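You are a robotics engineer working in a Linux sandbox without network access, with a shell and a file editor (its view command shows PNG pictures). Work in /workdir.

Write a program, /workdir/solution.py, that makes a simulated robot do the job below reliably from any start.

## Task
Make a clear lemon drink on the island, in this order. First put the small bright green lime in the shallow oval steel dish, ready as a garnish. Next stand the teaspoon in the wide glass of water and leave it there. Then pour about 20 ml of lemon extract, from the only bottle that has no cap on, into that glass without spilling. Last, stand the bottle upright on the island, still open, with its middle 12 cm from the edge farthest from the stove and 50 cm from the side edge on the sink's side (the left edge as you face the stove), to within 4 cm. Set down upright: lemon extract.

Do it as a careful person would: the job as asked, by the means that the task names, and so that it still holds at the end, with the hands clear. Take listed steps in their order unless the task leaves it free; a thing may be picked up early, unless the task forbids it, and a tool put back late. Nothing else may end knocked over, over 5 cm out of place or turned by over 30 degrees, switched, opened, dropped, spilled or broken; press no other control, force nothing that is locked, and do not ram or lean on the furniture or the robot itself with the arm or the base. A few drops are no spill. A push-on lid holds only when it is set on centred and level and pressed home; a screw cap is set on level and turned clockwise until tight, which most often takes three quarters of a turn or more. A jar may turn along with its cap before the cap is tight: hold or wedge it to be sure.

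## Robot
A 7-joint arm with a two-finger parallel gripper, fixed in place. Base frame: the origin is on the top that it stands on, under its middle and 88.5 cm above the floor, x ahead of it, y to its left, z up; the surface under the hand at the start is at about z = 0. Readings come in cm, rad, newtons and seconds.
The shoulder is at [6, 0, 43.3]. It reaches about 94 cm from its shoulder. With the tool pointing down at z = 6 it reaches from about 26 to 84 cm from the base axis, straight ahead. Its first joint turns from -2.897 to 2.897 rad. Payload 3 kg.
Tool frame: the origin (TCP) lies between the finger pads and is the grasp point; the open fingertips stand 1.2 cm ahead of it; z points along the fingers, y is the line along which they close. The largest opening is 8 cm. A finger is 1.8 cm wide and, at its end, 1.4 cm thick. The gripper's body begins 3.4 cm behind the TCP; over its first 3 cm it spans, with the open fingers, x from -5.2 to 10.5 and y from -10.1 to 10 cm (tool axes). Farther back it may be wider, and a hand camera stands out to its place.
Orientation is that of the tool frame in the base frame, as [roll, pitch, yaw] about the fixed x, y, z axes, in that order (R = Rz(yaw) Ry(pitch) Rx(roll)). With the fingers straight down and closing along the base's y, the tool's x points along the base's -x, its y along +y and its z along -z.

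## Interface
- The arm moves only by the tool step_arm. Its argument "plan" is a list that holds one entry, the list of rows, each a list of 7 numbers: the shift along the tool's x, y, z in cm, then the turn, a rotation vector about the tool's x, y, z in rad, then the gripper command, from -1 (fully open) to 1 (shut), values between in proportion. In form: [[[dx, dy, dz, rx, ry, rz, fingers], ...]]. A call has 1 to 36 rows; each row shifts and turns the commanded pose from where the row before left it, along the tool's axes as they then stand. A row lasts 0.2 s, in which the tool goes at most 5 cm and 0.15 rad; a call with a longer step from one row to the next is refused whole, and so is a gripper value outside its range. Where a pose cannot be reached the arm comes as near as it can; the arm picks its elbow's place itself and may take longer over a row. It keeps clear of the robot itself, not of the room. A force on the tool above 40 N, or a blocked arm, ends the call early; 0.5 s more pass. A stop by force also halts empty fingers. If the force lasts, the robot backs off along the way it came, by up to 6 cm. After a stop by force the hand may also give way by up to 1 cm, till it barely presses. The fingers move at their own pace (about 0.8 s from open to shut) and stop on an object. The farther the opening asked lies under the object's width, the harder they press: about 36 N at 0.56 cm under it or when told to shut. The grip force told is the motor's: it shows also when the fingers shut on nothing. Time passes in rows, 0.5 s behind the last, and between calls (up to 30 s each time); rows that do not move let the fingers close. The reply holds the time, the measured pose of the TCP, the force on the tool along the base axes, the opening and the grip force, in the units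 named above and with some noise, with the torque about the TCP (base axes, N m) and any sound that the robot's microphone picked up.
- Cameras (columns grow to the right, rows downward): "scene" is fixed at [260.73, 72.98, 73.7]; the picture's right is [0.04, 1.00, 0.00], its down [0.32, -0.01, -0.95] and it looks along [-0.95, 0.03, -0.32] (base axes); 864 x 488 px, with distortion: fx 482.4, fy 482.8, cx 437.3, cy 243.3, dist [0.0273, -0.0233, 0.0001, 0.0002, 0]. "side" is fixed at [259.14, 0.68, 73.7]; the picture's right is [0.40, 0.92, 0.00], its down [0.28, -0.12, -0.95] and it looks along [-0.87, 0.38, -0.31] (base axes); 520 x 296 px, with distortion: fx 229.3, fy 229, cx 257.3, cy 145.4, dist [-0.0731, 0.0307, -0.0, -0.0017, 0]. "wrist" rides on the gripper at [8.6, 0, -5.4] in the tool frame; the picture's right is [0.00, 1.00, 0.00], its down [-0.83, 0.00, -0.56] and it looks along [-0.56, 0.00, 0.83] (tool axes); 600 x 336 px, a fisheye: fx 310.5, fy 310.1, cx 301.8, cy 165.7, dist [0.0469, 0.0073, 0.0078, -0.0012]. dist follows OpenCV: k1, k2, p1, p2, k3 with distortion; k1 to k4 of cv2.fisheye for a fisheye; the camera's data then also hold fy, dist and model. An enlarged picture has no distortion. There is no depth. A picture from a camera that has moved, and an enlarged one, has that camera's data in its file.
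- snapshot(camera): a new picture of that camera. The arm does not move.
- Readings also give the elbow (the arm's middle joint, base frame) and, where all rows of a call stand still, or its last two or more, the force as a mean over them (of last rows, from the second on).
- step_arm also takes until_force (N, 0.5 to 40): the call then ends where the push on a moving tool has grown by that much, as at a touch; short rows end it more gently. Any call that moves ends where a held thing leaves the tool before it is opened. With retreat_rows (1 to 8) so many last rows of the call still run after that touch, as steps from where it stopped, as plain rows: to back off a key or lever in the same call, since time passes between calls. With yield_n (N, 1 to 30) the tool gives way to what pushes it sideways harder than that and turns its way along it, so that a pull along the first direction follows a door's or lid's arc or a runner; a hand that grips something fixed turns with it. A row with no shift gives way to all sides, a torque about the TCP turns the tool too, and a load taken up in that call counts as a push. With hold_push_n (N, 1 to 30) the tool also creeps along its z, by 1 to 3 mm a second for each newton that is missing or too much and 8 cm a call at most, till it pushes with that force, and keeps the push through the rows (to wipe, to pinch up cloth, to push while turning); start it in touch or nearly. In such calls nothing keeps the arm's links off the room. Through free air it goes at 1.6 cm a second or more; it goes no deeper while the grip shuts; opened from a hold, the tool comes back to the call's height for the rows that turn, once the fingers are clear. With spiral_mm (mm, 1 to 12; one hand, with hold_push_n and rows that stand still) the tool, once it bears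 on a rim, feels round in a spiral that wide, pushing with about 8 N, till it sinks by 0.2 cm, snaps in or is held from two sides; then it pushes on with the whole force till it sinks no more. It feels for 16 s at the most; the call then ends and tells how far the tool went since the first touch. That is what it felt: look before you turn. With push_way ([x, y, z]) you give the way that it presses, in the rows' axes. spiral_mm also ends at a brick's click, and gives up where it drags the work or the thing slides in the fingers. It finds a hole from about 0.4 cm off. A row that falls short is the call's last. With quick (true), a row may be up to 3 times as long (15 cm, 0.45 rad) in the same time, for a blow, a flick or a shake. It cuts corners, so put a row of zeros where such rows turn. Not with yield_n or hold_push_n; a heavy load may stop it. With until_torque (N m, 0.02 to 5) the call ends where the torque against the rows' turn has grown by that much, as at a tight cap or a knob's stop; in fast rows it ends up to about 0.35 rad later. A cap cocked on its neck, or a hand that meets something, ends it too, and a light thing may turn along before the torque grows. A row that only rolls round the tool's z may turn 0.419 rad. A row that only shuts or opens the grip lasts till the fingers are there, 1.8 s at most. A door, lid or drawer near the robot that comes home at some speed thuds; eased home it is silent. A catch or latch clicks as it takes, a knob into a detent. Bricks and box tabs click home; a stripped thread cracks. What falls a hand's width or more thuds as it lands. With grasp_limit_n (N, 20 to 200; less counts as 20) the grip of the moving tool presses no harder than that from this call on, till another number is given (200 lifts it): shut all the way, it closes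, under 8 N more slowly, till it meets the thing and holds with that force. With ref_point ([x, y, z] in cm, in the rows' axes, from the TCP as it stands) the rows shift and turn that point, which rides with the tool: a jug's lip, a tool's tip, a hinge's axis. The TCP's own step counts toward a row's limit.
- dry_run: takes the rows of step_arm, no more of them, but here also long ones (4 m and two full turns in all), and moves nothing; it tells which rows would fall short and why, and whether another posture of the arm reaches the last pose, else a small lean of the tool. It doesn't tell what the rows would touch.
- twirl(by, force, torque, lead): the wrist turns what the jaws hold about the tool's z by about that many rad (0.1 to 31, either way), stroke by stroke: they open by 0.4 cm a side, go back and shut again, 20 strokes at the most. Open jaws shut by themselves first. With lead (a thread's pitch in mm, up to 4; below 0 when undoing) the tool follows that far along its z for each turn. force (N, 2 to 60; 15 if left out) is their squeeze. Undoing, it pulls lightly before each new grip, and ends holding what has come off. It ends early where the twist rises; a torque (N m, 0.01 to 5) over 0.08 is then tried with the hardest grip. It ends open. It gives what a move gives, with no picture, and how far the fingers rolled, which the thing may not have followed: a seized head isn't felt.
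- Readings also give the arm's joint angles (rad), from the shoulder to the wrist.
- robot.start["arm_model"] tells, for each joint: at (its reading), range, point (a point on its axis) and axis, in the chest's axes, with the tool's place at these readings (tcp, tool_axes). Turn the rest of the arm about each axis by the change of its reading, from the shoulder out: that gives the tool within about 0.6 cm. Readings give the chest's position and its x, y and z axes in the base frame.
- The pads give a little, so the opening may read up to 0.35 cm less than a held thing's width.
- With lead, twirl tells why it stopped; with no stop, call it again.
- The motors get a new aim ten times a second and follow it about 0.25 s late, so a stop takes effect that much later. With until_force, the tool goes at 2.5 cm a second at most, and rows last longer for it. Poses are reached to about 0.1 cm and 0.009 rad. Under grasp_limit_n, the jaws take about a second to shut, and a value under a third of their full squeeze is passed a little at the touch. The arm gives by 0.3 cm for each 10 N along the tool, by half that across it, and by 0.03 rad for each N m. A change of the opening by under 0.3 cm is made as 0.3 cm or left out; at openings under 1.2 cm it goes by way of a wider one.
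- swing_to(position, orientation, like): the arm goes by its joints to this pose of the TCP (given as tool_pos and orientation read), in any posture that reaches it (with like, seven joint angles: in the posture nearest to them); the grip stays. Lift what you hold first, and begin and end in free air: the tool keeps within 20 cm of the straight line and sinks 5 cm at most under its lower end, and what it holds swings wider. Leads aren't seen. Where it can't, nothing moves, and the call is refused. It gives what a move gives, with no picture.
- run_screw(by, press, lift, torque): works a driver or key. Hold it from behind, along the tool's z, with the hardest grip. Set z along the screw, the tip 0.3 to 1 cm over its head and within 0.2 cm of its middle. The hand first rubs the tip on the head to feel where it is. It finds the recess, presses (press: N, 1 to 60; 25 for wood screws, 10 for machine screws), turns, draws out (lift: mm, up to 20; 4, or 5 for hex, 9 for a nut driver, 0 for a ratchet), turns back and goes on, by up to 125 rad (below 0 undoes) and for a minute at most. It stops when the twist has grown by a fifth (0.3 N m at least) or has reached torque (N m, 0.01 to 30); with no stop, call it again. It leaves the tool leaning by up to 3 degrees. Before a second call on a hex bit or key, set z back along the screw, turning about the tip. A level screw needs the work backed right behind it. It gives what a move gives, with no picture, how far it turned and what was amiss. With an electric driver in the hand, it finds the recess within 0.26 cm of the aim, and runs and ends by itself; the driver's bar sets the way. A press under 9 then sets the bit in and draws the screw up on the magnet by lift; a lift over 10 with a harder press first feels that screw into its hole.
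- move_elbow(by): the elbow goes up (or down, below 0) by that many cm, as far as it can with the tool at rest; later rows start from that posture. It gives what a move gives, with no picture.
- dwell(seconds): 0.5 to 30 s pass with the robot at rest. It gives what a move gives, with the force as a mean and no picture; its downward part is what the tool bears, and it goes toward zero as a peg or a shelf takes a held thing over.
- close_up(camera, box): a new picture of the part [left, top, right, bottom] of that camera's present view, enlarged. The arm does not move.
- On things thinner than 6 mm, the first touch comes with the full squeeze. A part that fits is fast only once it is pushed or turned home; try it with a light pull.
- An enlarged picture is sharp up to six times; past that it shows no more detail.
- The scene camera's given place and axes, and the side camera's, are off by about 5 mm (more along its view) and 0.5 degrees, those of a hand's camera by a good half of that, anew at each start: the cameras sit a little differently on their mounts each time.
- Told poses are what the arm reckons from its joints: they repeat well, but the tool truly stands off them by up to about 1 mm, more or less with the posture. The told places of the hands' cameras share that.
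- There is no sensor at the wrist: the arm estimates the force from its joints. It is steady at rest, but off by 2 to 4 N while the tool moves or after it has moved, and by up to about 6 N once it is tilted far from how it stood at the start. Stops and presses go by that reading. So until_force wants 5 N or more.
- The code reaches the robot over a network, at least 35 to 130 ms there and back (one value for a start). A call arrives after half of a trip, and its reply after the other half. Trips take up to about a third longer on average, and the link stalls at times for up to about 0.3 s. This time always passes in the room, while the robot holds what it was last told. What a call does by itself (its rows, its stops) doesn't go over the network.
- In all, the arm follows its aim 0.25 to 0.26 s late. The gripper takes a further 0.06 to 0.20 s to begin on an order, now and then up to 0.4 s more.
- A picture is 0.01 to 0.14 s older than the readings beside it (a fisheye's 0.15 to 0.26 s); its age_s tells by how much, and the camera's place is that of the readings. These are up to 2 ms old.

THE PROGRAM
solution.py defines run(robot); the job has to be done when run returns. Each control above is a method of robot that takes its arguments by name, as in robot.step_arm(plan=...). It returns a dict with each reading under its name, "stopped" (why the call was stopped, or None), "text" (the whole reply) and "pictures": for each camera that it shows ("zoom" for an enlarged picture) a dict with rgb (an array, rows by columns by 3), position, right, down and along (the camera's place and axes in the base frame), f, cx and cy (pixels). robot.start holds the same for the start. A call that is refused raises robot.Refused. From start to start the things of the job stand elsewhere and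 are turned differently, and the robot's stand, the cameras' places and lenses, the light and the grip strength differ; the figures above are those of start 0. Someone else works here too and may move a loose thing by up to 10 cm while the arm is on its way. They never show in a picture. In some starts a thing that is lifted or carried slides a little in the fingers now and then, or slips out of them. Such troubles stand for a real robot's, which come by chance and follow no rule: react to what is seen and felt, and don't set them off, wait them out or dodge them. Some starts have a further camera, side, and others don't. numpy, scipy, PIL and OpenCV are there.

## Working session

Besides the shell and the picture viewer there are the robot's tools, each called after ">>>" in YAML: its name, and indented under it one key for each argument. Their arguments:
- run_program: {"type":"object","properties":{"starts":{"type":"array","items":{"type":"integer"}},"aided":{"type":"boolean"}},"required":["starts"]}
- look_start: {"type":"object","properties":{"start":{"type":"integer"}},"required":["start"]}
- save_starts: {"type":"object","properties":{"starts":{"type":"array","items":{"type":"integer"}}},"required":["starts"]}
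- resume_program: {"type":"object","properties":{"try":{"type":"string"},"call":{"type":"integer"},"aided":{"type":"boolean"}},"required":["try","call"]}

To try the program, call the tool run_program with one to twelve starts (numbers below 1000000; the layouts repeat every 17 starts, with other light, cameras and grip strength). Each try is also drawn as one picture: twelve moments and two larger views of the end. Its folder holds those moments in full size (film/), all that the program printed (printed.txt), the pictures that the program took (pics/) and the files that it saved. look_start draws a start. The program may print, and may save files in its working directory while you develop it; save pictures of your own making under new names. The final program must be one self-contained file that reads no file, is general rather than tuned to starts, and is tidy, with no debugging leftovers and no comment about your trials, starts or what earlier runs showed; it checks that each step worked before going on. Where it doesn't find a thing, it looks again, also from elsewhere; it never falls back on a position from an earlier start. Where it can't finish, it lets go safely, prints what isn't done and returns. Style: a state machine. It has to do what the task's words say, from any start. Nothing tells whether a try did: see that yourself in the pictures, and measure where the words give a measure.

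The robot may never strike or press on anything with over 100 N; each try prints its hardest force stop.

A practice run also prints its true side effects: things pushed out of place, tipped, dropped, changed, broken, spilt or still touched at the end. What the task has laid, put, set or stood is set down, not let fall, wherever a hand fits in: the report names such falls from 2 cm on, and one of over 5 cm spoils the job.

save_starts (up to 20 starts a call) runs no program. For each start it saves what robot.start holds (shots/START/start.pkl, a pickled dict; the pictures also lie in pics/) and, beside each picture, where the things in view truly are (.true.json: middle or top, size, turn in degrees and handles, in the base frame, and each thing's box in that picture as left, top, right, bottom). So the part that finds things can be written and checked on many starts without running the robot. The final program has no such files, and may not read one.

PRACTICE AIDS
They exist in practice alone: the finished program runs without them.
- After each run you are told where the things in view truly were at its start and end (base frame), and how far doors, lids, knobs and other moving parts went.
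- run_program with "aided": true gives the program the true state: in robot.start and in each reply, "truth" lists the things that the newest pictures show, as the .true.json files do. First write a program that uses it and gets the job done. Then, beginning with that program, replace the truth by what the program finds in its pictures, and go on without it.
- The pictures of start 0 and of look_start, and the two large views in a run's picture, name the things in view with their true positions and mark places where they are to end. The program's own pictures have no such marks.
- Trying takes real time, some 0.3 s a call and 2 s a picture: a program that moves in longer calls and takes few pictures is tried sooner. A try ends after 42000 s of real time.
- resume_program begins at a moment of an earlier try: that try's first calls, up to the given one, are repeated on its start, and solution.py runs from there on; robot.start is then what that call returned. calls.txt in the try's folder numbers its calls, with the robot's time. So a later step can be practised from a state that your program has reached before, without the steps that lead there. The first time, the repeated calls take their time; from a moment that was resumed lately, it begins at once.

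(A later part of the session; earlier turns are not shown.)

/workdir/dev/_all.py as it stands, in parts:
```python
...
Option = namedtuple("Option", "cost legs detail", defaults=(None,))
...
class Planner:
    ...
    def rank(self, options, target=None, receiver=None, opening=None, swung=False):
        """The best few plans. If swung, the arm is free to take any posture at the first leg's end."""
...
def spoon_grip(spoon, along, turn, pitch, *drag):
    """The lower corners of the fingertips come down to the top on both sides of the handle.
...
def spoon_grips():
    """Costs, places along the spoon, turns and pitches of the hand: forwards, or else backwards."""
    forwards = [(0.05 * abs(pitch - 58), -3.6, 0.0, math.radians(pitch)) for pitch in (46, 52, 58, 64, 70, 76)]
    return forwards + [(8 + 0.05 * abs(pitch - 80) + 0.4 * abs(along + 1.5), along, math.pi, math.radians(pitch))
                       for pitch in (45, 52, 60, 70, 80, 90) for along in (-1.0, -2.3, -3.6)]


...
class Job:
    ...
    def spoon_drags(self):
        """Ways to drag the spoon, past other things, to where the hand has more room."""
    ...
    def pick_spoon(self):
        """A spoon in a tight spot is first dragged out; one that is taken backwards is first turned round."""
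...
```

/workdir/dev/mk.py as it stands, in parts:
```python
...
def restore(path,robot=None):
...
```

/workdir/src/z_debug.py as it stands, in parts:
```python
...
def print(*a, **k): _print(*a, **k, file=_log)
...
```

View /workdir/runs/026_start81/film.png

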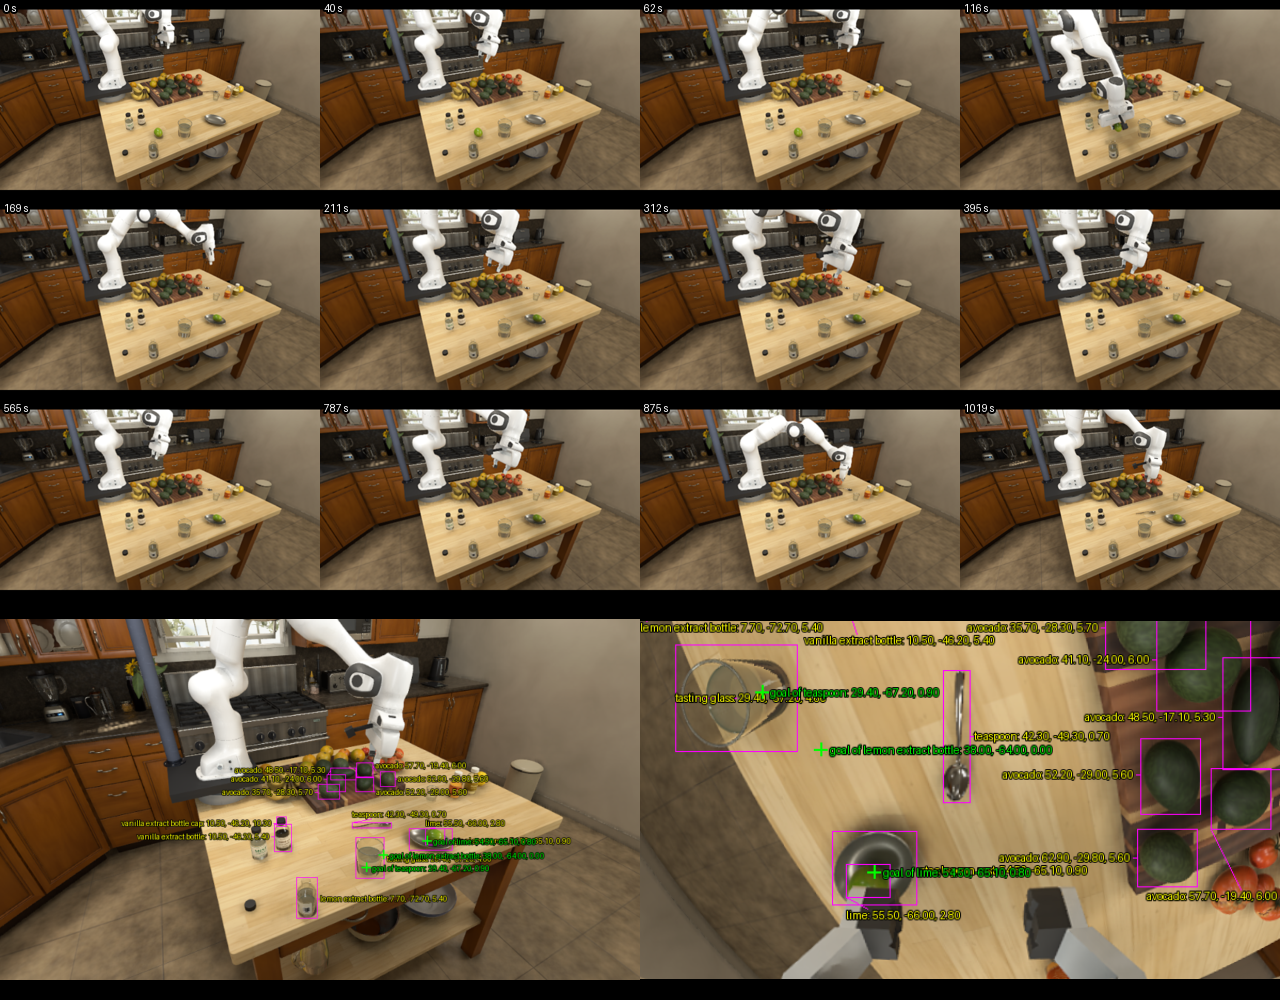

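```bash
cd /workdir && grep -n "plan of 1304" runs/026_start81/log.txt; awk '/plan of 1304 cpu 0.7/{f=1} f{print; n++} n>45{exit}' runs/026_start81/log.txt | cut -c1-200
```

```text
55:   plan of 1304 cpu 0.7: cost 30.51 gap 1.3 head -38 pitch 80 z 11 twist 0 legs 5 detail [ 269.    0.   80.  -89. -332.]
133:   plan of 1304 cpu 0.4: cost 19.41 gap 0.4 head 130 pitch 90 z 10 twist 0 legs 4 detail [-57. 180.  90.]
156:   plan of 1304 cpu 0.3: cost 9.76 gap 1.3 head 161 pitch 80 z 11 twist 0 legs 4 detail [-57. 180.  80.]
   plan of 1304 cpu 0.7: cost 30.51 gap 1.3 head -38 pitch 80 z 11 twist 0 legs 5 detail [ 269.    0.   80.  -89. -332.]
      [TRUTH t=482.2 split tomato: [77.8, -15.6, 2.8] -> [86.5, -5.7, 3.0] yaw 0.0 tilt 0]
   sight #226 spoon [ 77.08 -23.24] a320 s0.82 err [-0.12 -0.04] -1 shift 0.30
      [TRUTH t=487.6 split tomato: [86.5, -5.7, 3.0] -> [77.8, -15.6, 2.8] yaw 0.0 tilt 0]
      [TRUTH t=487.6 split tomato: [77.8, -15.6, 2.8] -> [86.5, -5.7, 3.0] yaw 0.0 tilt 0]
   sight #229 spoon [ 77.04 -23.28] a320 s0.84 err [-0.16 -0.08] -1 shift 0.06
   feel short 0.08 at [ 81.13 -26.81   3.08]
   feel short 0.59 at [ 81.27 -26.81   2.16]
== survey call 234 t=502.9
      [TRUTH t=511.5 spoon: [77.2, -23.2, 0.7] -> [77.6, -26.2, 0.7] yaw -51.0 tilt 18]
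      [TRUTH t=532.5 split tomato: [86.5, -5.7, 3.0] -> [77.8, -15.6, 2.8] yaw 0.0 tilt 0]
      [TRUTH t=537.3 split tomato: [77.8, -15.6, 2.8] -> [86.5, -5.7, 3.0] yaw 0.0 tilt 0]
   corner [-12.4 -76. ] cpu 15 
   lime [ 55.4 -66.2] a135 s0.77 err [-0.1 -0.2] 9
   dish [ 54.4 -65. ] a130 s0.74 err [-0.1  0.1] 2
   glass [ 29.4 -67. ] a0 s0.41 err [0.  0.2] 0
   bottle [  7.71 -72.63] a0 s0.44 err [0.01 0.07] 0
   spoon [ 77.4 -26.2] a310 s0.74 err [-0.2  0. ] 1
== pick_spoon call 278 t=549.8
   plan: none 1304
pick_spoon: no clear way to take the spoon
== clear_hand call 279 t=565.4
== survey call 279 t=565.4
      [TRUTH t=591.8 split tomato: [86.5, -5.7, 3.0] -> [77.8, -15.6, 2.8] yaw 0.0 tilt 0]
   corner [-12.4 -76. ] cpu 16 
   lime [ 55.4 -66.2] a135 s0.79 err [-0.1 -0.2] 9
   dish [ 54.4 -65. ] a130 s0.73 err [-0.1  0.1] 2
   glass [ 29.2 -67. ] a0 s0.40 err [-0.2  0.2] 0
   bottle [  7.72 -72.68] a0 s0.50 err [0.02 0.02] 0
   spoon [ 77.4 -26.2] a310 s0.74 err [-0.2  0. ] 1
== pick_spoon call 322 t=607.9
   plan: none 1304
pick_spoon: no clear way to take the spoon
== clear_hand call 323 t=624.3
== survey call 323 t=624.3
      [TRUTH t=654.5 split tomato: [77.8, -15.6, 2.8] -> [86.5, -5.7, 3.0] yaw 0.0 tilt 0]
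   corner [-12.4 -76. ] cpu 16 
   lime [ 55.4 -66.2] a135 s0.78 err [-0.1 -0.2] 9
   dish [ 54.4 -65. ] a130 s0.73 err [-0.1  0.1] 2
   glass [ 29.2 -67. ] a0 s0.40 err [-0.2  0.2] 0
   bottle [  7.7  -72.75] a0 s0.43 err [ 0.   -0.05] 0
   spoon [ 77.4 -26.2] a310 s0.75 err [-0.2  0. ] 1
== pick_spoon call 366 t=667.6
   plan: none 1304
pick_spoon: no clear way to take the spoon
== clear_hand call 367 t=684.5
```

```bash
cd /workdir && cat src/a_head.py src/b_arm.py
```

```text
"""Makes a lemon drink: lime into the dish, spoon into the glass, 20 ml of extract, bottle set down.

Everything is found with the wrist camera. Lengths are in cm and angles in rad, in the base frame.
"""
import itertools
import math
from collections import Counter, namedtuple

import cv2
import numpy as np
from scipy import ndimage
from scipy.optimize import least_squares
from scipy.spatial.transform import Rotation

# What the task asks for.
DOSE_ML = 20.0
GOAL_FROM_SIDE, GOAL_FROM_FAR, GOAL_TOLERANCE = 50.0, 12.0, 4.0

# Shapes of the things.
LIME_AXES, LIME_HEIGHT = (2.8, 2.35), 4.6
DISH_AXES, DISH_HEIGHT, DISH_FLOOR = (6.7, 4.55), 1.8, 0.4
GLASS_RADIUS, GLASS_HEIGHT, GLASS_FLOOR = 3.88, 9.2, 0.9
BOTTLE_RADIUS, BOTTLE_SHOULDER, BOTTLE_HEIGHT = 2.4, 7.4, 10.7
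NECK_RADIUS, NECK_START, NECK_MIDDLE, LABEL = 1.15, 9.05, 9.7, (1.6, 5.85)
CAP_RADIUS, CAP_HEIGHT = 1.45, 1.4
SMALL_GLASS_RADIUS, SMALL_GLASS_HEIGHT = 2.25, 5.6
TALLEST = 12.0

# Balls (x, y, z, radius) that cover a thing as it rests on the top; the spoon's bowl lies along x.
BALLS = {
    "lime": np.array([(0, 0, LIME_HEIGHT / 2, 2.7)]),
    "spoon": np.array([(x, 0, z, radius) for x, z, radius in (
        (-6.3, 0.2, 0.7), (-4.8, 0.2, 0.7), (-3.2, 0.45, 0.7), (-1.6, 0.75, 0.7), (0.0, 1.0, 0.7),
        (1.6, 1.25, 0.7), (3.6, 0.8, 1.4), (5.2, 0.8, 1.4), (6.2, 0.9, 0.8))]),
    "bottle": np.array([(1.7 * math.cos(a), 1.7 * math.sin(a), 0.7, 0.8) for a in np.arange(8) * math.pi / 4]
                       + [(0, 0, z, radius) for z, radius in (
                           (2.4, 2.45), (4.5, 2.45), (6.6, 2.45), (8.3, 1.7), (9.8, 1.4))])}

# The hand, in the tool frame.
CAMERA_PLACE = np.array([8.6, 0.0, -5.4])
CAMERA_AXIS = np.array([-0.56, 0.0, 0.83])
FULL_OPENING = 8.0

UP = np.array([0.0, 0.0, 1.0])


class Trouble(Exception):
    """A step did not go as planned; the message tells how."""


class LooseGrip(Trouble):
    """What the hand holds has to be set down and taken anew."""


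# ---------------------------------------------------------------- geometry

def rotation(vector):
    return Rotation.from_rotvec(vector).as_matrix()


def rotation_vector(matrix):
    return Rotation.from_matrix(matrix).as_rotvec()


def bearing(angle):
    return np.array([math.cos(angle), math.sin(angle), 0.0])


def point(xy, z):
    return np.array([xy[0], xy[1], z], float)


def wrap(angle):
    return (angle + math.pi) % (2 * math.pi) - math.pi


def degrees(start, stop, step):
    return np.radians(np.arange(start, stop, step))


def tool_frame(heading, pitch):
    """Fingers along the heading and pitch below level, closing level, the camera on top."""
    z = bearing(heading) * math.cos(pitch) - UP * math.sin(pitch)
    x = bearing(heading) * math.sin(pitch) + UP * math.cos(pitch)
    return np.column_stack([x, np.cross(z, x), z])


def heading_of(R):
    return math.atan2(R[1, 1], R[0, 1]) + math.pi / 2


def pitch_of(R):
    return math.atan2(-R[2, 2], R[:, 2] @ bearing(heading_of(R)))


def circle(centre, radius, z, angles):
    radius, z = np.asarray(radius)[..., None], np.asarray(z)[..., None]
    return np.stack(np.broadcast_arrays(centre[0] + radius * np.cos(angles),
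                                        centre[1] + radius * np.sin(angles), z), -1)


def lattice(*axes):
    return np.stack(np.meshgrid(*axes), -1).reshape(-1, len(axes))


def box(low, high):
    return lattice(*zip(low, high))


# A straight move to place p and orientation R; twist says which way round the vertical it turns.
Leg = namedtuple("Leg", "p R twist", defaults=(0.0,))


def sweep(start, leg, step, turn, eased=False):
    """Poses along a leg, at most step cm and turn rad apart."""
    rest = rotation_vector(rotation(-leg.twist * UP) @ leg.R @ start.R.T)
    angle = math.hypot(abs(leg.twist) + abs(rest[2]), np.linalg.norm(rest[:2]))
    count = max(np.linalg.norm(leg.p - start.p) / step, angle / turn)
    count = max(1, math.ceil(count * (1.3 if eased else 1)))
    t = np.arange(1, count + 1)[:, None] / count
    if eased:
        t = 0.4 * t + 0.6 * t * t * (3 - 2 * t)
    return start.p + t * (leg.p - start.p), rotation(t * leg.twist * UP) @ rotation(t * rest) @ start.R


def trace(start, legs, step, turn, eased=False):
    parts = [sweep(a, b, step, turn, eased) for a, b in zip([start, *legs], legs)]
    return np.concatenate([p for p, _ in parts]), np.concatenate([r for _, r in parts])


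def aimed(R, target, distance):
    """The tool place from which the camera faces the target at that distance."""
    return target - R @ (CAMERA_PLACE + distance * CAMERA_AXIS)


# ---------------------------------------------------------------- the arm

class Kinematics:
    """Forward and inverse kinematics for many postures at once."""

    def __init__(self, start):
        model, chest = start["arm_model"], np.array(start["chest position"])
        self.zero = np.array(model["at"])
        self.low, self.high = np.array(model["range"]).T
        self.points = np.array(model["point"]) + chest
        self.axes = np.array(model["axis"]) / np.linalg.norm(model["axis"], axis=1)[:, None]
        self.tcp = np.array(model["tcp"]) + chest
        self.tool = Rotation.from_matrix(np.array(model["tool_axes"]).T).as_matrix()
        self.shoulder = self.points[0]

    def forward(self, q):
        """Tool places and orientations, and each joint's point and axis."""
        R, t = np.tile(np.eye(3), (len(q), 1, 1)), np.zeros((len(q), 3))
        points, axes = [], []
        for j, (origin, axis) in enumerate(zip(self.points, self.axes)):
            points.append(R @ origin + t)
            axes.append(R @ axis)
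            R = R @ rotation((q[:, j, None] - self.zero[j]) * axis)
            t = points[-1] - R @ origin
        return R @ self.tcp + t, R @ self.tool, np.stack(points, 1), np.stack(axes, 1)

    def solve(self, q, p, R, rounds, relax=0.0):
        """Postures near q for the poses, their misses in cm, and their Jacobians."""
        for done in range(rounds + 1):
            tcp, tool, points, axes = self.forward(q)
            error = np.hstack([(p - tcp) / 30, rotation_vector(R @ tool.transpose(0, 2, 1))])
            Jt = np.concatenate([np.cross(axes, tcp[:, None] - points) / 30, axes], 2)
            J = Jt.transpose(0, 2, 1)
            if done == rounds:
                return q, 30 * np.linalg.norm(error, axis=1), J
            inverse = Jt @ np.linalg.inv(J @ Jt + 1e-3 * np.eye(6))
            wish = -relax * ((2 * q - self.low - self.high) / (self.high - self.low)) ** 5
            wish[:, 2] -= 0.5 * relax * q[:, 2]
            step = wish + (inverse @ (error[..., None] - J @ wish[..., None]))[..., 0]
            step *= np.minimum(1, 0.4 / (np.abs(step).max(1, keepdims=True) + 1e-9))
            q = np.clip(q + step, self.low, self.high)

    def too_far(self, p, R):
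        """Whether the wrist of that tool pose lies beyond the stretched arm."""
        wrist, shoulder = (self.points[5] - self.tcp) @ self.tool, (self.shoulder - p) @ R
        span = np.linalg.norm(self.points[[1, 5]] - self.points[3], axis=1).sum()
        return math.hypot(math.hypot(*shoulder[:2]) - math.hypot(*wrist[:2]), shoulder[2] - wrist[2]) > span

    def strain(self, q, J):
        """A cost for coming near a joint's limit or a singular posture."""
        margin = np.minimum(q - self.low, self.high - q).min(1)
        agility = np.linalg.svd(J, compute_uv=False)[:, -1]
        return 12 * np.maximum(0.35 - margin, 0) + 25 * np.maximum(0.2 - agility, 0)

    def natural(self, p, R):
        """An easy elbow-up posture for each pose."""
        azimuth = np.arctan2(*(p - self.shoulder).T[1::-1])
        wrists = list(itertools.product((-1.5, 0.0, 1.5), (-2.4, 0.6)))
        seeds = np.array([[a, 0.5, 0, 1.9, q5, 0.9, q7] for a in azimuth for q5, q7 in wrists])
        n = len(wrists)
        q, miss, J = self.solve(seeds, np.repeat(p, n, 0), np.repeat(R, n, 0), 30, relax=0.2)
        cost = 20 * miss + self.strain(q, J) + np.abs(q[:, 2]) + 0.2 * np.abs(q[:, 4])
        return q.reshape(-1, n, 7)[np.arange(len(p)), cost.reshape(-1, n).argmin(1)]


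class Load(namedtuple("Load", "name width p R")):
    """What the hand holds: its name, its width, and its own frame within the tool frame."""

    @classmethod
    def taken(cls, name, width, tool, seen):
        """A thing on the top, centred by the fingers. Its x axis lies along the tool's heading or against it."""
        heading = heading_of(tool.R)
        if name == "spoon" and math.cos(seen.angle - heading) < 0:
            heading += math.pi
        return cls(name, width, (point(seen.xy, 0) - tool.p) @ tool.R * [1, 0, 1], tool.R.T @ rotation(heading * UP))

    def frame(self, tool):
        return Leg(tool.p + tool.R @ self.p, tool.R @ self.R)

    @property
    def height(self):
        """How high above its foot the thing is held."""
        return -self.p @ self.R[:, 2]

    @property
    def balls(self):
        balls = BALLS[self.name]
        return np.column_stack([self.p + balls[:, :3] @ self.R.T, balls[:, 3]])

    def put(self, own, place, R):
        """The tool pose that turns the thing to R and brings its own point to the place."""
        tool = R @ self.R.T
        return Leg(place - R @ own - tool @ self.p, tool)


class Arm:
    """Moves the tool and keeps the latest readings."""

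    def __init__(self, robot):
        self.robot = robot
        self.kinematics = Kinematics(robot.start)
        self.grip = -1.0
        self.load = None
        self.mount_error = np.zeros(6)
        self.note(robot.start)

    def note(self, reply):
        self.pose = Leg(np.array(reply["tool_pos"], float),
                        Rotation.from_euler("xyz", reply["orientation"]).as_matrix())
        self.joints = np.array(reply["joint angles"], float)
        self.opening = reply["opening"]
        load = self.load
        if load and self.opening < min(0.5 * load.width, 1.5):
            self.load = None
            raise Trouble(f"the {load.name} slipped out of the fingers")
        if load and load.name == "bottle" and self.opening < load.width - 0.8:
            self.load = load._replace(width=self.opening, p=load.p - (NECK_MIDDLE - load.height) * load.R[:, 2])
            raise LooseGrip("the bottle has slid down to its neck")
        return reply

    def rows(self, places, frames):
        before = np.concatenate([[self.pose.R], frames[:-1]]).transpose(0, 2, 1)
        shifts = (before @ np.diff(places, axis=0, prepend=[self.pose.p])[..., None])[..., 0]
        return np.column_stack([shifts, rotation_vector(before @ frames),
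                                np.full(len(places), self.grip)]).tolist()

    def follow(self, places, frames, **options):
        """Runs through the poses; gives the reason if the robot stops early."""
        for first in range(0, len(places), 36):
            part = slice(first, first + 36)
            reply = self.note(self.robot.step_arm(plan=[self.rows(places[part], frames[part])], **options))
            if reply["stopped"]:
                return reply["stopped"]
            if np.linalg.norm(self.pose.p - places[part][-1]) > 1.0:
                return "the arm fell short"
        return None

    def move(self, legs, pace=1.0):
        """A move through free air. After a stop the fingers get time to show whether the load is gone."""
        stopped = self.follow(*trace(self.pose, legs, 4.2 * pace, 0.13 * pace, eased=True))
        if stopped:
            self.wait(1.0)
            raise Trouble(stopped)

    def feel(self, leg, step):
        """A move in small steps that ends at a touch; gives how far short of the leg's end it stopped."""
        self.follow(*sweep(self.pose, leg, step, 0.02), until_force=7.0)
        return float(np.linalg.norm(self.pose.p - leg.p))

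    def drag(self, shift):
        """A level move with the fingertips pressed lightly on what they touch."""
        pressed = Leg(self.pose.p - 0.12 * UP, self.pose.R)
        self.follow(*trace(self.pose, [pressed, Leg(pressed.p + shift, pressed.R)], 0.4, 0.02), until_force=18.0)

    def swing(self, leg, posture):
        angles = Rotation.from_matrix(leg.R).as_euler("xyz")
        reply = self.note(self.robot.swing_to(position=leg.p.tolist(), orientation=angles.tolist(),
                                              like=posture.tolist()))
        if reply["stopped"]:
            raise Trouble(reply["stopped"])

    def reaches(self, legs):
        """Asks the robot whether it can run the legs from where it stands."""
        for coarse in (1, 1.5, 2.5, 4, 8):
            places, frames = trace(self.pose, legs, 6.0 * coarse, 0.25 * coarse)
            if len(places) <= 36:
                break
        return "every row is in reach" in self.robot.dry_run(plan=[self.rows(places, frames)])["text"]

    def fingers(self, width, **options):
        self.grip = float(np.clip(1 - 2 * width / FULL_OPENING, -1, 1))
        self.note(self.robot.step_arm(plan=[[[0, 0, 0, 0, 0, 0, self.grip]] * 2], **options))

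    def wait(self, seconds):
        self.note(self.robot.dwell(seconds=seconds))

    def look(self, settle=0.5, at_load=False):
        """A wrist picture with the fingers masked out, and also the load unless it is to be looked at."""
        self.wait(settle)
        cam = remounted(self.robot.snapshot(camera="wrist")["pictures"]["wrist"], self.mount_error)
        half = self.opening / 2
        hidden = [box(low, high) * [1, side, 1] for side in (-1, 1) for low, high in (
            ((-1.2, half - 0.2, -1.2), (1.1, half + 1.6, 1.4)), ((-1.3, half + 0.2, -3.4), (1.2, half + 2.8, -0.8)))]
        if self.load and not at_load:
            shell = Rotation.create_group("I").apply(np.ones(3) / math.sqrt(3))
            hidden += [ball[:3] + ball[3] * shell for ball in self.load.balls]
        return View(cam, [self.pose.p + points @ self.pose.R.T for points in hidden])
```

```bash
cd /workdir && cat src/d_plan.py; sed -n 305,322p src/e_job.py; cat src/z_debug.py
```

```text
# ---------------------------------------------------------------- keeping clear

HAND_BALLS = np.array(
    [(0, y, -5.5, 2.15) for y in np.linspace(-8.2, 8.2, 11)]
    + [(0, y, -8.0, 3.0) for y in np.linspace(-7.4, 7.4, 7)]
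    + [(x, y, -4.4, 1.0) for x in (-1, 1) for y in (-9.3, 9.3)]
    + [(0, 0, z, 4.9) for z in (-14, -17.5, -21, -25)]
    + [(-3.5, 0, -6.0, 2.1), (-3.5, 0, -8.0, 2.1), (8.9, 0, -5.7, 2.4), (6.0, 0, -8.0, 1.3),
       (-4.2, -4.2, -13.0, 3.0), (0, 8.0, -11.5, 2.0)])

SLIDE = 3.0  # how far a held thing may sink in the fingers unnoticed


def finger_balls(opening):
    return np.array([(0, side * (opening / 2 + out), z, radius) for side in (-1, 1)
                     for out, z, radius in ((0.7, 0.3, 0.95), (1.3, -1.2, 1.1), (1.7, -2.6, 1.2))])


class World:
    """Where the things of the job are, and how far any point is from what stands on the island."""

    def __init__(self):
        self.island = None
        self.things = {}
        self.grid = self.heights = self.field = None

    def cylinders(self, name):
        """Upright cylinders (x, y, radius, top) that cover a thing."""
        xy, angle, _ = self.things[name]
        along = bearing(angle)[:2]
        if name == "lime":
            return [(*xy, 2.7, LIME_HEIGHT + DISH_FLOOR)]
        if name == "dish":
            return [(*(xy + k * along), radius, DISH_HEIGHT) for k, radius in ((-3, 3.7), (0, 4.55), (3, 3.7))]
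        if name == "spoon":
            return [(*(xy + k * along), 1.5 if k > 3 else 0.8, 1.4) for k in np.linspace(-6.2, 5.6, 9)]
        if name == "standing spoon":
            xy = self.things["glass"].xy
            return [(x, y, 0.7, z + 0.5) for x, y, z in handle_line(xy, angle, 0.55, np.linspace(-1, 4.2, 5))]
        if name == "glass":
            return [(*xy, GLASS_RADIUS, GLASS_HEIGHT)]
        return [(*xy, BOTTLE_RADIUS, BOTTLE_SHOULDER + 0.5), (*xy, NECK_RADIUS + 0.1, BOTTLE_HEIGHT)]

    def map(self, views):
        """Notes what else stands about: bottles and a small glass by their shapes, the rest by its outline."""
        island = self.island
        self.grid = Grid(island.corner - 2, island.corner + [116, 76], 0.5)
        known = [cylinder for name in self.things for cylinder in self.cylinders(name)]
        fine = Grid(island.corner, island.corner + [100, 55], 0.2)
        for x, y, radius, _ in known:
            fine.free &= ~fine.near((x, y), radius + 1.0)
        others = [(*seen.xy, radius, top) for seen in bottle_outlines(views, fine) if seen.score > 0.4
                  for radius, top in ((BOTTLE_RADIUS, BOTTLE_SHOULDER + 1.0), (CAP_RADIUS, BOTTLE_HEIGHT + 0.5))]
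        heights = height_map(views, self.grid, known + others) * (island.inset(self.grid.at(0)) > 1.0)
        self.heights = flatten_caps(heights, self.grid.cell)
        self.add(others)
        fine.free = self.distance(fine.at(0.5)) > 1.5
        small = find_glass(views, fine, SMALL_GLASS_RADIUS, SMALL_GLASS_HEIGHT)
        if small.score > 0.17:
            self.add([(*small.xy, SMALL_GLASS_RADIUS, SMALL_GLASS_HEIGHT)])

    def add(self, cylinders):
        cell = self.grid.cell
        for x, y, radius, top in cylinders:
            self.heights = np.maximum(self.heights, top * self.grid.near((x, y), radius + 0.3))
        free = np.arange(0, 32, cell)[:, None, None] >= np.pad(self.heights, 1)
        self.field = ndimage.distance_transform_edt(free, sampling=cell).astype(np.float32) - cell / 2

    def distance(self, points, ignore=()):
        if self.field is None:
            return points[..., 2] - TALLEST
        cells = np.stack([points[..., 2], points[..., 1] - self.grid.low[1], points[..., 0] - self.grid.low[0]])
        cells = cells / self.grid.cell + np.reshape([0, 1, 1], (3,) + (1,) * (points.ndim - 1))
        inside = np.clip(cells.T, 0, np.array(self.field.shape) - 1).T
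        nearest = np.hypot(ndimage.map_coordinates(self.field, inside, order=1),
                           np.linalg.norm(cells - inside, axis=0) * self.grid.cell)
        nearest[ndimage.map_coordinates(self.field, inside, order=0) < 0] = -0.5
        for name in set(self.things) - set(ignore):
            for x, y, radius, top in self.cylinders(name):
                out, over = np.hypot(points[..., 0] - x, points[..., 1] - y) - radius, points[..., 2] - top
                gap = np.hypot(np.maximum(out, 0), np.maximum(over, 0)) + np.minimum(np.maximum(out, over), 0)
                nearest = np.minimum(nearest, gap)
        return nearest


# One way to do a step: what it costs as such, its legs, and what the step needs to know of it.
Option = namedtuple("Option", "cost legs detail", defaults=(None,))
Plan = namedtuple("Plan", "cost legs detail posture gap")


class Planner:
    """Picks among options the one that the arm runs easily and with room to spare."""

    BATCH = 40

    def __init__(self, arm, world):
        self.arm, self.world = arm, world

    @staticmethod
    def crowding(gap):
        return 0.5 * np.maximum(3.0 - gap, 0) + 4 * np.maximum(1.5 - gap, 0) + 20 * np.maximum(0.6 - gap, 0)

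    def hand_gap(self, places, frames, opening, target, receiver):
        """Least room round the hand. It may touch the target; what it holds may near the receiver."""
        def gap(balls, ignore, drop=0.0):
            centres = places[:, None] + balls[:, :3] @ frames.transpose(0, 2, 1) - drop * UP
            return self.world.distance(centres, ignore) - balls[:, 3], centres[..., 2] - balls[:, 3]

        room, height = gap(HAND_BALLS, [target])
        gaps = [room.min(), height.min() + 0.8]
        low = [name for name in ("dish", "spoon") if name == receiver]
        gaps.append(gap(finger_balls(opening), [target, *low])[0].min() + 0.5)
        if self.arm.load:
            gaps.append(gap(self.arm.load.balls, [target, receiver])[0].min() + 0.5)
            gaps.append(gap(self.arm.load.balls, [target, receiver], SLIDE)[0].min() + 1.0)
        return min(gaps)

    def exposure(self, places, frames, ignore):
        """How far the load travels over spots where it would not land on the bare top."""
        if not self.arm.load:
            return 0.0
        below = (places + frames @ self.arm.load.balls[:, :3].mean(0)) * [1, 1, 0]
        room = np.minimum(self.world.distance(below + 0.5 * UP, ignore), self.world.island.inset(below))
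        return np.linalg.norm(np.diff(below, axis=0), axis=1) @ ramp(room[1:], 5.0, 1.0)

    def arm_gap(self, postures):
        """Least room round the wrist, the forearm and the elbow."""
        _, _, points, axes = self.arm.kinematics.forward(postures)
        elbow, wrist, aside = points[:, 3], points[:, 5], axes[:, 5]
        centres = np.stack([wrist, wrist + 7 * aside, 0.7 * wrist + 0.3 * elbow + 6 * aside,
                            0.4 * wrist + 0.6 * elbow, elbow], 1)
        return (np.minimum(self.world.distance(centres), centres[..., 2]) - [7, 6.5, 6, 7.5, 10]).min(1)

    def arm_cost(self, paths, swung):
        """Follows the paths with the arm's model; gives their costs and first postures."""
        model = self.arm.kinematics
        longest = max(len(places) for places, _ in paths)
        places, frames = (np.array([part[np.minimum(np.arange(longest), len(part) - 1)] for part in parts])
                          for parts in zip(*paths))
        first = model.natural(places[:, 0], frames[:, 0]) if swung else np.tile(self.arm.joints, (len(paths), 1))
        least = 0.0 if swung else min(0.0, self.arm_gap(first)[0] - 0.3)
        q, strain, miss, gap = first, 0, 0, np.inf
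        for k in range(longest):
            q, missed, J = model.solve(q, places[:, k], frames[:, k], 3, relax=0.02)
            strain, miss = np.maximum(strain, model.strain(q, J)), np.maximum(miss, missed)
            gap = np.minimum(gap, self.arm_gap(q))
        return np.where((miss < 0.4) & (gap > least), strain + self.crowding(gap), np.inf), first

    def rank(self, options, target=None, receiver=None, opening=None, swung=False):
        """The best few plans. If swung, the arm is free to take any posture at the first leg's end."""
        options = [option for option in sorted(options, key=lambda option: option.cost)
                   if not any(self.arm.kinematics.too_far(leg.p, leg.R) for leg in option.legs)]
        opening = self.arm.opening if opening is None else opening
        p, R, _ = self.arm.pose
        least = 0.0 if swung else min(0.0, self.hand_gap(p[None], R[None], opening, target, receiver) - 0.3)
        plans, waiting = [], []
        while True:
            best = plans[0].cost if plans else np.inf
            for option in options[:4 * self.BATCH]:
                if option.cost < best:
                    start = option.legs[0] if swung else self.arm.pose
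                    path = trace(start, option.legs, 1.5, 0.12)
                    gap = self.hand_gap(*path, opening, target, receiver)
                    if gap > least:
                        cost = option.cost + self.crowding(gap) + 0.1 * self.exposure(*path, [target, receiver])
                        waiting.append((cost, gap, start, option))
            del options[:4 * self.BATCH]
            waiting = sorted((entry for entry in waiting if entry[0] < best), key=lambda entry: entry[0])
            if not waiting and not (options and options[0].cost < best):
                return plans[:6]
            batch, waiting = waiting[:self.BATCH], waiting[self.BATCH:]
            if batch:
                costs, postures = self.arm_cost([trace(start, option.legs, 5.0, 0.25)
                                                 for _, _, start, option in batch], swung)
                plans += [Plan(cost + extra, option.legs, option.detail, posture, gap)
                          for (cost, gap, _, option), extra, posture in zip(batch, costs, postures) if extra < np.inf]
                plans.sort(key=lambda plan: plan.cost)

    def choose(self, options, what, **context):
        """The best plan that the robot, too, finds in reach from where it stands."""
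        for plan in self.rank(options, **context):
            if self.arm.reaches(plan.legs):
                return plan
        raise Trouble(f"no clear way to {what}")


        self.lower(plan.legs[-3], SLIDE + 0.5)
        self.world.things[load.name] = plan.detail
        higher = self.arm.pose.p - plan.legs[-3].p
        self.release(opening, [Leg(leg.p + higher, leg.R) for leg in plan.legs[-2:]])

    def awkwardness(self, name, xy):
        """A cost for leaving a thing out of easy reach, or close to other things or the edge."""
        reach = np.linalg.norm(xy - self.arm.kinematics.shoulder[:2])
        room = min(self.world.island.inset(xy), self.world.distance(point(xy, 1.0)[None], [name])[0])
        return 0.3 * max(abs(reach - 56) - 10, 0) + 0.5 * max(13.0 - room, 0) + 10 * max(4.0 - room, 0)

    def tightness(self, spoon):
        """The cost of the easiest grip of a spoon that lies there."""
        costs = [math.inf]
        for cost, *way in spoon_grips():
            p, R, _ = spoon_grip(spoon, *way)[-1]
            if cost < min(costs) and not self.arm.kinematics.too_far(p, R):
                gap = self.planner.hand_gap(p[None], R[None], SPOON_OPENING, "spoon", None)


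# ================= development only
import pickle, time, traceback
np.set_printoptions(precision=2, suppress=True, linewidth=170)
_log = open('log.txt', 'w', buffering=1); _print = print
def print(*a, **k): _print(*a, **k, file=_log)
_N = {'lime': 'lime', 'steel spoon rest': 'dish', 'teaspoon': 'spoon', 'tasting glass': 'glass', 'lemon extract bottle': 'bottle'}
PEEK = False
class Spy:
    def __init__(s, r):
        s.r = r; s.start = r.start; s.Refused = r.Refused; s.T = {}; s.n = 0; s.clock = 0; s.job = None; s.e = 9; s.dt = 0; s.see(r.start)
    def see(s, rep, quiet=False):
        s.clock = rep.get('clock', s.clock)
        if not rep.get('pictures'): return
        for t in rep.get('truth', []):
            if 'centre' not in t: continue
            n = _N.get(t['name'], t['name'])
            if n in ('avocado', 'orange', 'tomato', 'lemon'): n += str(np.round(np.array(t['centre'][:2]) / 3))
            old = s.T.get(n); s.T[n] = t
            held = s.job and s.job.arm.load and s.job.arm.load.name == n
            if held:
                p, R, _ = s.job.arm.pose
                L = s.job.arm.load; c = (np.array(t['centre']) - p) @ R; e = (c - L.p) @ L.R - [0, 0, {'lime': 2.3, 'spoon': 0.7, 'bottle': 5.35}[n]]
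                tl = math.degrees(math.acos(min(1, (R @ L.R)[2, 2])))
                if np.linalg.norm(e - s.e) > 0.25 or abs(t['tilt'] - tl - s.dt) > 2: print(f"      [held #{s.n} t={s.clock} {n} off (own axes) {e} tilt {t['tilt']} vs {tl:.0f} open {s.job.arm.opening}]"); s.e = e; s.dt = t['tilt'] - tl
                if 'wrist' in rep['pictures']: pickle.dump(dict(cam=rep['pictures']['wrist'], pose=(p, R), load=tuple(L), truth=t, opening=s.job.arm.opening), open(f'held_{s.n:03d}_{n}.pkl', 'wb'))
            elif old and np.linalg.norm(np.subtract(old['centre'], t['centre'])) > 0.25:
                print(f"      [TRUTH t={s.clock} {n}: {old['centre']} -> {t['centre']} yaw {t['yaw']} tilt {t['tilt']}]")
    def __getattr__(s, name):
        f = getattr(s.r, name)
        def call(**kw):
            s.n += 1
            rep = f(**kw); s.see(rep, quiet=False)
            if PEEK and name == 'step_arm' and s.job.arm.load and rep['opening'] > 0.2 and len(kw['plan'][0]) > 3: s.job.arm.note(rep); s.r.dwell(seconds=0.5); s.n += 1; s.snapshot(camera='wrist')
            if rep.get('stopped') and 'as was asked' not in rep['stopped']: print(f"      [call {s.n} {name} stopped: {rep['stopped'][:90]} at {rep['tool_pos']} F {rep['ft_force']}]")
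            for l in rep['text'].split('\n'):
                if 'sound' in l or 'heard' in l or 'microphone' in l: print('      [', l, ']')
            if name == 'dry_run' and 'every row is in reach' not in rep['text']: print('      [dry]', rep['text'][:300].replace('\n', ' | '))
            return rep
        return call
    def zoom(s, P, half):
        c = s.start['pictures'].get('scene') if s.start.get('pictures') else None
        if c is None: c = s.start.setdefault('pictures', {})['scene'] = s.snapshot(camera='scene')['pictures']['scene']
        d = np.asarray(P) - c['position']; z = d @ c['along']; u = c['cx'] + c['f'] * (d @ c['right']) / z; v = c['cy'] + c['f'] * (d @ c['down']) / z; h = half * c['f'] / z
        H, W = c['rgb'].shape[:2]
        try: return s.close_up(camera='scene', box=[int(max(0, u - h)), int(max(0, v - h)), int(min(W, u + h)), int(min(H, v + h))])['pictures']['zoom']
        except s.Refused: return None
def _wrap(cls, name, after=None, before=None):
    f = getattr(cls, name)
    def g(self, *a, **k):
        if before: before(self, *a, **k)
        t = time.process_time(); r = f(self, *a, **k)
        if after: after(self, r, time.process_time() - t, *a, **k)
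        return r
    setattr(cls, name, g)
def _err(job, n):
    t = job.robot.T.get(n); x = job.world.things[n]
    o = f"{n} {x.xy} a{math.degrees(x.angle):.0f} s{x.score:.2f}"
    if t: o += f" err {x.xy - t['centre'][:2]} {(math.degrees(x.angle) - t['yaw'] + 90) % 180 - 90 if x.angle else 0:.0f}"
    return o
def _state(n):
    def before(job):
        print(f"== {n} call {job.robot.n} t={job.robot.clock}")
        try: pickle.dump(dict(world=job.world, island=job.world.island, load=job.arm.load and tuple(job.arm.load), done=job.done, joints=job.arm.joints, pose=tuple(job.arm.pose), opening=job.arm.opening, grip=job.arm.grip) | dict(world=None, island=job.world.island and vars(job.world.island), things={k: tuple(v) for k, v in job.world.things.items()}, heights=getattr(job.world, 'heights', None)), open(f'state_{job.robot.n:03d}_{n}.pkl', 'wb'))
        except Exception as e: print('nopickle', e)
    _wrap(Job, n, before=before)
_wrap(Job, 'calibrate', after=lambda job, r, t: print('   mount', job.arm.mount_error[:3], np.degrees(job.arm.mount_error[3:])))
for _n in ('survey pick_lime place_lime check_lime pick_spoon place_spoon check_spoon pick_bottle pour place_bottle check_bottle set_aside clear_hand').split(): _state(_n)
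_wrap(Job, 'survey', after=lambda job, r, t: print('   corner', job.world.island.corner, f'cpu {t:.0f}', '\n   ' + '\n   '.join(_err(job, n) for n in job.world.things)))
_wrap(Job, 'sight', after=lambda job, r, t, n: print(f'   sight #{job.robot.n}', _err(job, n), f'shift {r:.2f}'))
_wrap(Job, 'check_spoon', after=lambda job, r, t: print('   ', _err(job, 'standing spoon'), job.robot.T.get('spoon')))
_wrap(Job, 'shut', after=lambda job, r, t, *a: print('   gripped', job.arm.load.width, job.arm.load.p))
def _ranked(pl, r, t, options, **k):
    if not r: print('   plan: none', len(options)); return
    p = r[0]
    if len(p.legs) < 3: return
    e = p.legs[2]
    print(f"   plan of {len(options)} cpu {t:.1f}: cost {p.cost:.2f} gap {p.gap:.1f} head {math.degrees(wrap(heading_of(e.R))):.0f} pitch {math.degrees(pitch_of(e.R)):.0f} z {p.legs[1].p[2]:.0f} twist {math.degrees(sum(l.twist for l in p.legs)):.0f} legs {len(p.legs)} detail {np.round(np.degrees(p.detail)) if p.detail is not None and not isinstance(p.detail, Sighting) else p.detail}")
_wrap(Planner, 'rank', after=_ranked)
_wrap(Arm, 'feel', after=lambda arm, r, t, leg, step: print(f'   feel short {r:.2f} at {arm.pose.p}'))
def _watch(name, show):
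    f = globals()[name]
    def g(*a):
        r = f(*a); print('   ' + show(r, *a)); return r
    globals()[name] = g
_watch('water_between', lambda r, a, b: f'tilt {math.degrees(JOB.tilt):.1f} level {b:.3f} poured {r:.1f}')
_watch('same_grip', lambda r, a, b: '' if r else 'SWAYED poured')
_watch('height_error', lambda r, v, xy: f'height error {r:.2f} water {xy}')
_watch('outline_fit', lambda r, v, fr, c, sh: f'outline #{JOB.robot.n} n{len(c)} best {r.max():.2f} at {sh[r.argmax()]} in place {r[sh[:, 2] > -0.9].max():.2f}')
def run(robot):
    global JOB
    spy = Spy(robot); JOB = job = spy.job = Job(spy)
    job.run()
    print('END', spy.n, spy.clock, sorted(job.done)); _print('END', sorted(job.done), {k: v for k, v in job.visits.items() if v > 1})
```

```bash
cd /workdir; sed -n 338,352p runs/026_start81/calls.txt | cut -c1-260; ls runs/026_start81 | grep state | tr '\n' ' '; ls runs/026_start81/pics | wc -l; ls runs/026_start81/pics | sed -n 75,110p | tr '\n' ' '; cat t48.py; cat t54.py; cat dev/mk.py
```

```text
338 482.2 s dwell
339 482.3 s snapshot
340 486.5 s step_arm
341 487.6 s dwell
342 487.7 s snapshot
343 491.0 s step_arm
344 493.1 s step_arm
345 495.1 s step_arm
346 498.7 s step_arm
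347 502.9 s step_arm
348 505.1 s step_arm
349 506.9 s step_arm
350 510.4 s swing_to
351 511.5 s dwell
352 511.6 s snapshot
state_001_survey.pkl state_045_pick_spoon.pkl state_046_clear_hand.pkl state_046_survey.pkl state_089_pick_spoon.pkl state_090_clear_hand.pkl state_090_survey.pkl state_133_pick_spoon.pkl state_134_clear_hand.pkl state_134_survey.pkl state_177_pick_spoon.pkl state_178_clear_hand.pkl state_178_survey.pkl state_221_pick_spoon.pkl state_234_survey.pkl state_278_pick_spoon.pkl state_279_clear_hand.pkl state_279_survey.pkl state_322_pick_spoon.pkl state_323_clear_hand.pkl state_323_survey.pkl state_366_pick_spoon.pkl state_367_clear_hand.pkl state_367_survey.pkl state_410_pick_spoon.pkl state_411_clear_hand.pkl state_411_survey.pkl state_454_pick_spoon.pkl state_455_clear_hand.pkl state_455_survey.pkl state_498_pick_spoon.pkl state_514_set_aside.pkl state_518_clear_hand.pkl state_520_survey.pkl state_564_pick_spoon.pkl state_580_set_aside.pkl 348
267_wrist.json 267_wrist.png 271_wrist.json 271_wrist.png 274_wrist.json 274_wrist.png 277_wrist.json 277_wrist.png 280_wrist.json 280_wrist.png 286_wrist.json 286_wrist.png 289_wrist.json 289_wrist.png 292_wrist.json 292_wrist.png 295_wrist.json 295_wrist.png 298_wrist.json 298_wrist.png 302_wrist.json 302_wrist.png 305_wrist.json 305_wrist.png 308_wrist.json 308_wrist.png 311_wrist.json 311_wrist.png 314_wrist.json 314_wrist.png 317_wrist.json 317_wrist.png 320_wrist.json 320_wrist.png 324_wrist.json 324_wrist.png import sys; sys.path.insert(0,'dev')
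from mk import *
rng=np.random.default_rng(int(sys.argv[1]))
files={}
for f in sorted(glob.glob('runs/01[2-7]_*/state_*pick_spoon.pkl'),reverse=True):
    run=os.path.dirname(f); first=sorted(glob.glob(run+'/state_*pick_spoon.pkl'))[0]
    files.setdefault(int(run.split('start')[1])%17,first)
ways = [(0.05 * abs(pitch - 58), -3.6, 0.0, math.radians(pitch)) for pitch in (46, 52, 58, 64, 70, 76)]
ways += [(8 + 0.05 * abs(pitch - 80) + 0.4 * abs(along + 1.5), along, math.pi, math.radians(pitch))
         for pitch in (45, 52, 60, 70, 80, 90) for along in (-1.0, -2.3, -3.6)]
bad=[]
for k in sorted(files):
    j=restore(files[k]); j.arm.opening=3.6; w=j.world; s0=w.things['spoon']; out=''
    for i in range(16):
        s=Sighting(s0.xy+rng.uniform(6,10)*bearing(i*math.pi/8)[:2], s0.angle+rng.uniform(-.25,.25),1)
        P=point(s.xy,0.5)+np.linspace(-7,7,15)[:,None]*bearing(s.angle)
        if w.distance(P,['spoon']).min()<1.5 or w.island.inset(P).min()<2: out+=' '; continue
        w.things['spoon']=s
        pl=j.planner.rank([Option(c,spoon_grip(s,*y),tuple(y)) for c,*y in ways],target='spoon',swung=True)
        out+='X' if not pl else ('f' if pl[0].detail[1]==0 else 'b').upper() if pl[0].gap<0.6 else ('f' if pl[0].detail[1]==0 else 'b')
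        if not pl: bad.append((files[k],s.xy,s.angle))
    print(k,'[%s]'%out,s0.xy-w.island.corner,round(math.degrees(s0.angle)),flush=True)
pickle.dump(bad,open('/tmp/bad.pkl','wb'))
import sys; sys.path.insert(0,'dev')
from mk import *
ims=[]
for f in sys.argv[1:]:
    w=restore(f).world
    h=w.heights[40:150,50:230]; im=cv2.applyColorMap(np.uint8(np.clip(h/12,0,1)*255),cv2.COLORMAP_JET)[...,::-1].copy(); im[h==0]=255
    s=w.things['spoon']; u=lambda p:tuple(int(v) for v in (p-w.grid.low)*2-[50,40])
    cv2.line(im,u(s.xy-7*bearing(s.angle)[:2]),u(s.xy+7*bearing(s.angle)[:2]),(0,0,0),1)
    ims.append(cv2.resize(im,None,fx=2.5,fy=2.5,interpolation=cv2.INTER_NEAREST)[::-1])
save('/tmp/a.png',tile(ims,2))
import sys,glob,pickle,time,json,os
sys.path.insert(0,'/workdir/dev')
src=''.join(open(f'/workdir/src/{n}.py').read() for n in ('a_head','b_arm','c_see','d_plan','e_job') if os.path.exists(f'/workdir/src/{n}.py'))
open(f'/tmp/_all{os.getpid()}','w').write(src); os.system(f'cmp -s /tmp/_all{os.getpid()} /workdir/dev/_all.py || cp /tmp/_all{os.getpid()} /workdir/dev/_t{os.getpid()} && mv -f /workdir/dev/_t{os.getpid()} /workdir/dev/_all.py 2>/dev/null')
from _all import *
import _all
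D=math.radians
np.set_printoptions(precision=2,suppress=True,linewidth=170)
def load(path):
    path=path[:-4] if path.endswith('.png') else path
    c=json.load(open(path+'.json')); c={k:(np.array(v) if isinstance(v,list) else v) for k,v in c.items()}
    c['rgb']=cv2.imread(path+'.png')[...,::-1].copy(); return c
def draw(img,c,P,col=(255,0,255),s=1):
    for u in ((project(c,P)+0.5)*s-0.5).reshape(-1,2):
        if 0<=u[0]<img.shape[1]-1 and 0<=u[1]<img.shape[0]-1: img[int(round(u[1])),int(round(u[0]))]=col
def save(n,img): cv2.imwrite(n,np.ascontiguousarray(img[...,::-1]))
def toolpose(c):
    al,dn,rt=c['along'],c['down'],c['right']
    x=-0.56*al-0.83*dn; z=0.83*al-0.56*dn; R=np.column_stack([x,rt,z]); return c['position']-R@[8.6,0,-5.4],R
def mkview(c,w=8.0):
    p,R=toolpose(c); hid=[]
    for s in (-1,1):
        for lo,hi in (((-1.2,w/2-0.2,-1.2),(1.1,w/2+1.6,1.4)),((-1.3,w/2+0.2,-3.4),(1.2,w/2+2.8,-0.8))):
            hid.append(p+(box(lo,hi)*[1,s,1])@R.T)
    return View(c,hid)
def tile(ims,cols):
    h=max(i.shape[0] for i in ims); w=max(i.shape[1] for i in ims)
    ims=[np.pad(i,((0,h-i.shape[0]),(0,w-i.shape[1]),(0,0))) for i in ims]; ims+=[ims[0]*0]*(-len(ims)%cols)
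    return np.vstack([np.hstack(ims[k:k+cols]) for k in range(0,len(ims),cols)])
class Fake:
    Refused=KeyError
    def __init__(s,n=0): s.start=pickle.load(open(f'/workdir/shots/{n}/start.pkl','rb'))
    def dry_run(s,**k): return {'text':'every row is in reach'}
def restore(path,robot=None):
    S=pickle.load(open(path,'rb')); j=Job(robot or Fake(int(path.split('start')[1].split('/')[0])%17))
    w=j.world; w.island=j.island=Island((0,0),0); vars(j.island).update(S['island'])
    w.things={k:Sighting(*v) for k,v in S['things'].items()}; j.done=S['done']
    w.grid=Grid(j.island.corner-2,j.island.corner+[116,76],0.5); w.heights=S['heights']
    w.field=ndimage.distance_transform_edt(np.arange(0,32,0.5)[:,None,None]>=np.pad(w.heights,1),sampling=0.5).astype(np.float32)-0.25
    if robot is None: j.arm.joints=S['joints']; j.arm.pose=Leg(*S['pose']); j.arm.opening=S['opening']
    j.arm.grip=S['grip']
    if S['load']: j.arm.load=Load(*S['load'])
    return j
def surveys(run):
    """survey views of a debug run: groups of wrist pictures taken from z=45"""
    out=[];cur=[]
    for f in sorted(glob.glob(run+'/pics/*wrist.json'))[1:]:
        if abs(json.load(open(f))['position'][2]-45)<0.4:
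            cur.append(f[:-5])
            if len(cur)==12: out.append(cur); cur=[]
        else: cur=[]
    return out
def true0(n):
    return {t['name']:t for f in glob.glob(f'/workdir/shots/{n%17}/pics/*.true.json') for t in (lambda d:d['things'] if isinstance(d,dict) else d)(json.load(open(f)))}
def picof(run):
    """call number -> wrist picture (debug runs without extra scene pictures)"""
    calls=[int(l.split()[0]) for l in open(run+'/calls.txt') if l.split()[-1]=='snapshot']
    pics=[f[:-5] for f in sorted(glob.glob(run+'/pics/*wrist.json'),key=lambda f:int(os.path.basename(f).split('_')[0]))[1:]]
    return dict(zip(calls,pics)) if len(calls)==len(pics) else None
```

```bash
cd /workdir && cat > t55.py <<'E'
import sys; sys.path.insert(0,'dev')
from mk import *
import _all
for f in sorted(glob.glob('runs/026_start81/state_*pick_spoon.pkl'))[:-1]:
    j=restore(f); j.arm.opening=3.6; w=j.world; s=w.things['spoon']
    ways=spoon_grips()+j.spoon_drags()
    opts=[Option(c,spoon_grip(s,*y),tuple(y)) for c,*y in ways]
    hg=j.planner.hand_gap
    out=[]
    for lee in (0,0.3,0.6):
        j.planner.hand_gap=lambda *a: hg(*a)+lee
        pl=j.planner.rank(opts,target='spoon',swung=True)
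        out.append('none' if not pl else f"c{pl[0].cost:.0f} g{pl[0].gap-lee:.2f} {np.round(pl[0].detail,1)}")
    print(f[-22:],len(ways),out,flush=True)
E
python3 t55.py; python3 t54.py runs/026_start81/state_{045,133,221,278,366,498}_pick_spoon.pkl
```

```text
ate_045_pick_spoon.pkl 1304 ['none', 'c44 g-0.08 [ 4.7  1.4  0.8 -1.6 -5.8]', 'c37 g-0.08 [ 4.7  1.4  0.8 -1.6 -5.8]']
ate_089_pick_spoon.pkl 1304 ['none', 'c46 g-0.18 [ 4.7  1.4  0.8 -1.6 -5.8]', 'c39 g-0.18 [ 4.7  1.4  0.8 -1.6 -5.8]']
ate_133_pick_spoon.pkl 1304 ['none', 'none', 'c29 g-0.55 [-1.   3.1  1.4]']
ate_177_pick_spoon.pkl 1304 ['none', 'c42 g-0.09 [ 4.7  1.4  0.8 -1.6 -5.8]', 'c35 g-0.09 [ 4.7  1.4  0.8 -1.6 -5.8]']
ate_221_pick_spoon.pkl 1304 ['c30 g1.25 [ 4.7  0.   1.4 -1.6 -5.8]', 'c29 g1.25 [ 4.7  0.   1.4 -1.6 -5.8]', 'c29 g1.25 [ 4.7  0.   1.4 -1.6 -5.8]']
ate_278_pick_spoon.pkl 1304 ['none', 'c27 g-0.24 [-2.3  3.1  1.6]', 'c20 g-0.24 [-2.3  3.1  1.6]']
ate_322_pick_spoon.pkl 1304 ['none', 'none', 'none']
ate_366_pick_spoon.pkl 1304 ['none', 'c27 g-0.24 [-2.3  3.1  1.6]', 'c20 g-0.24 [-2.3  3.1  1.6]']
ate_410_pick_spoon.pkl 1304 ['none', 'none', 'none']
ate_454_pick_spoon.pkl 1304 ['none', 'c24 g-0.12 [-2.3  3.1  1.6]', 'c16 g-0.12 [-2.3  3.1  1.6]']
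ate_498_pick_spoon.pkl 1304 ['c19 g0.36 [-1.   3.1  1.6]', 'c13 g0.36 [-1.   3.1  1.6]', 'c12 g0.36 [-1.   3.1  1.6]']
```

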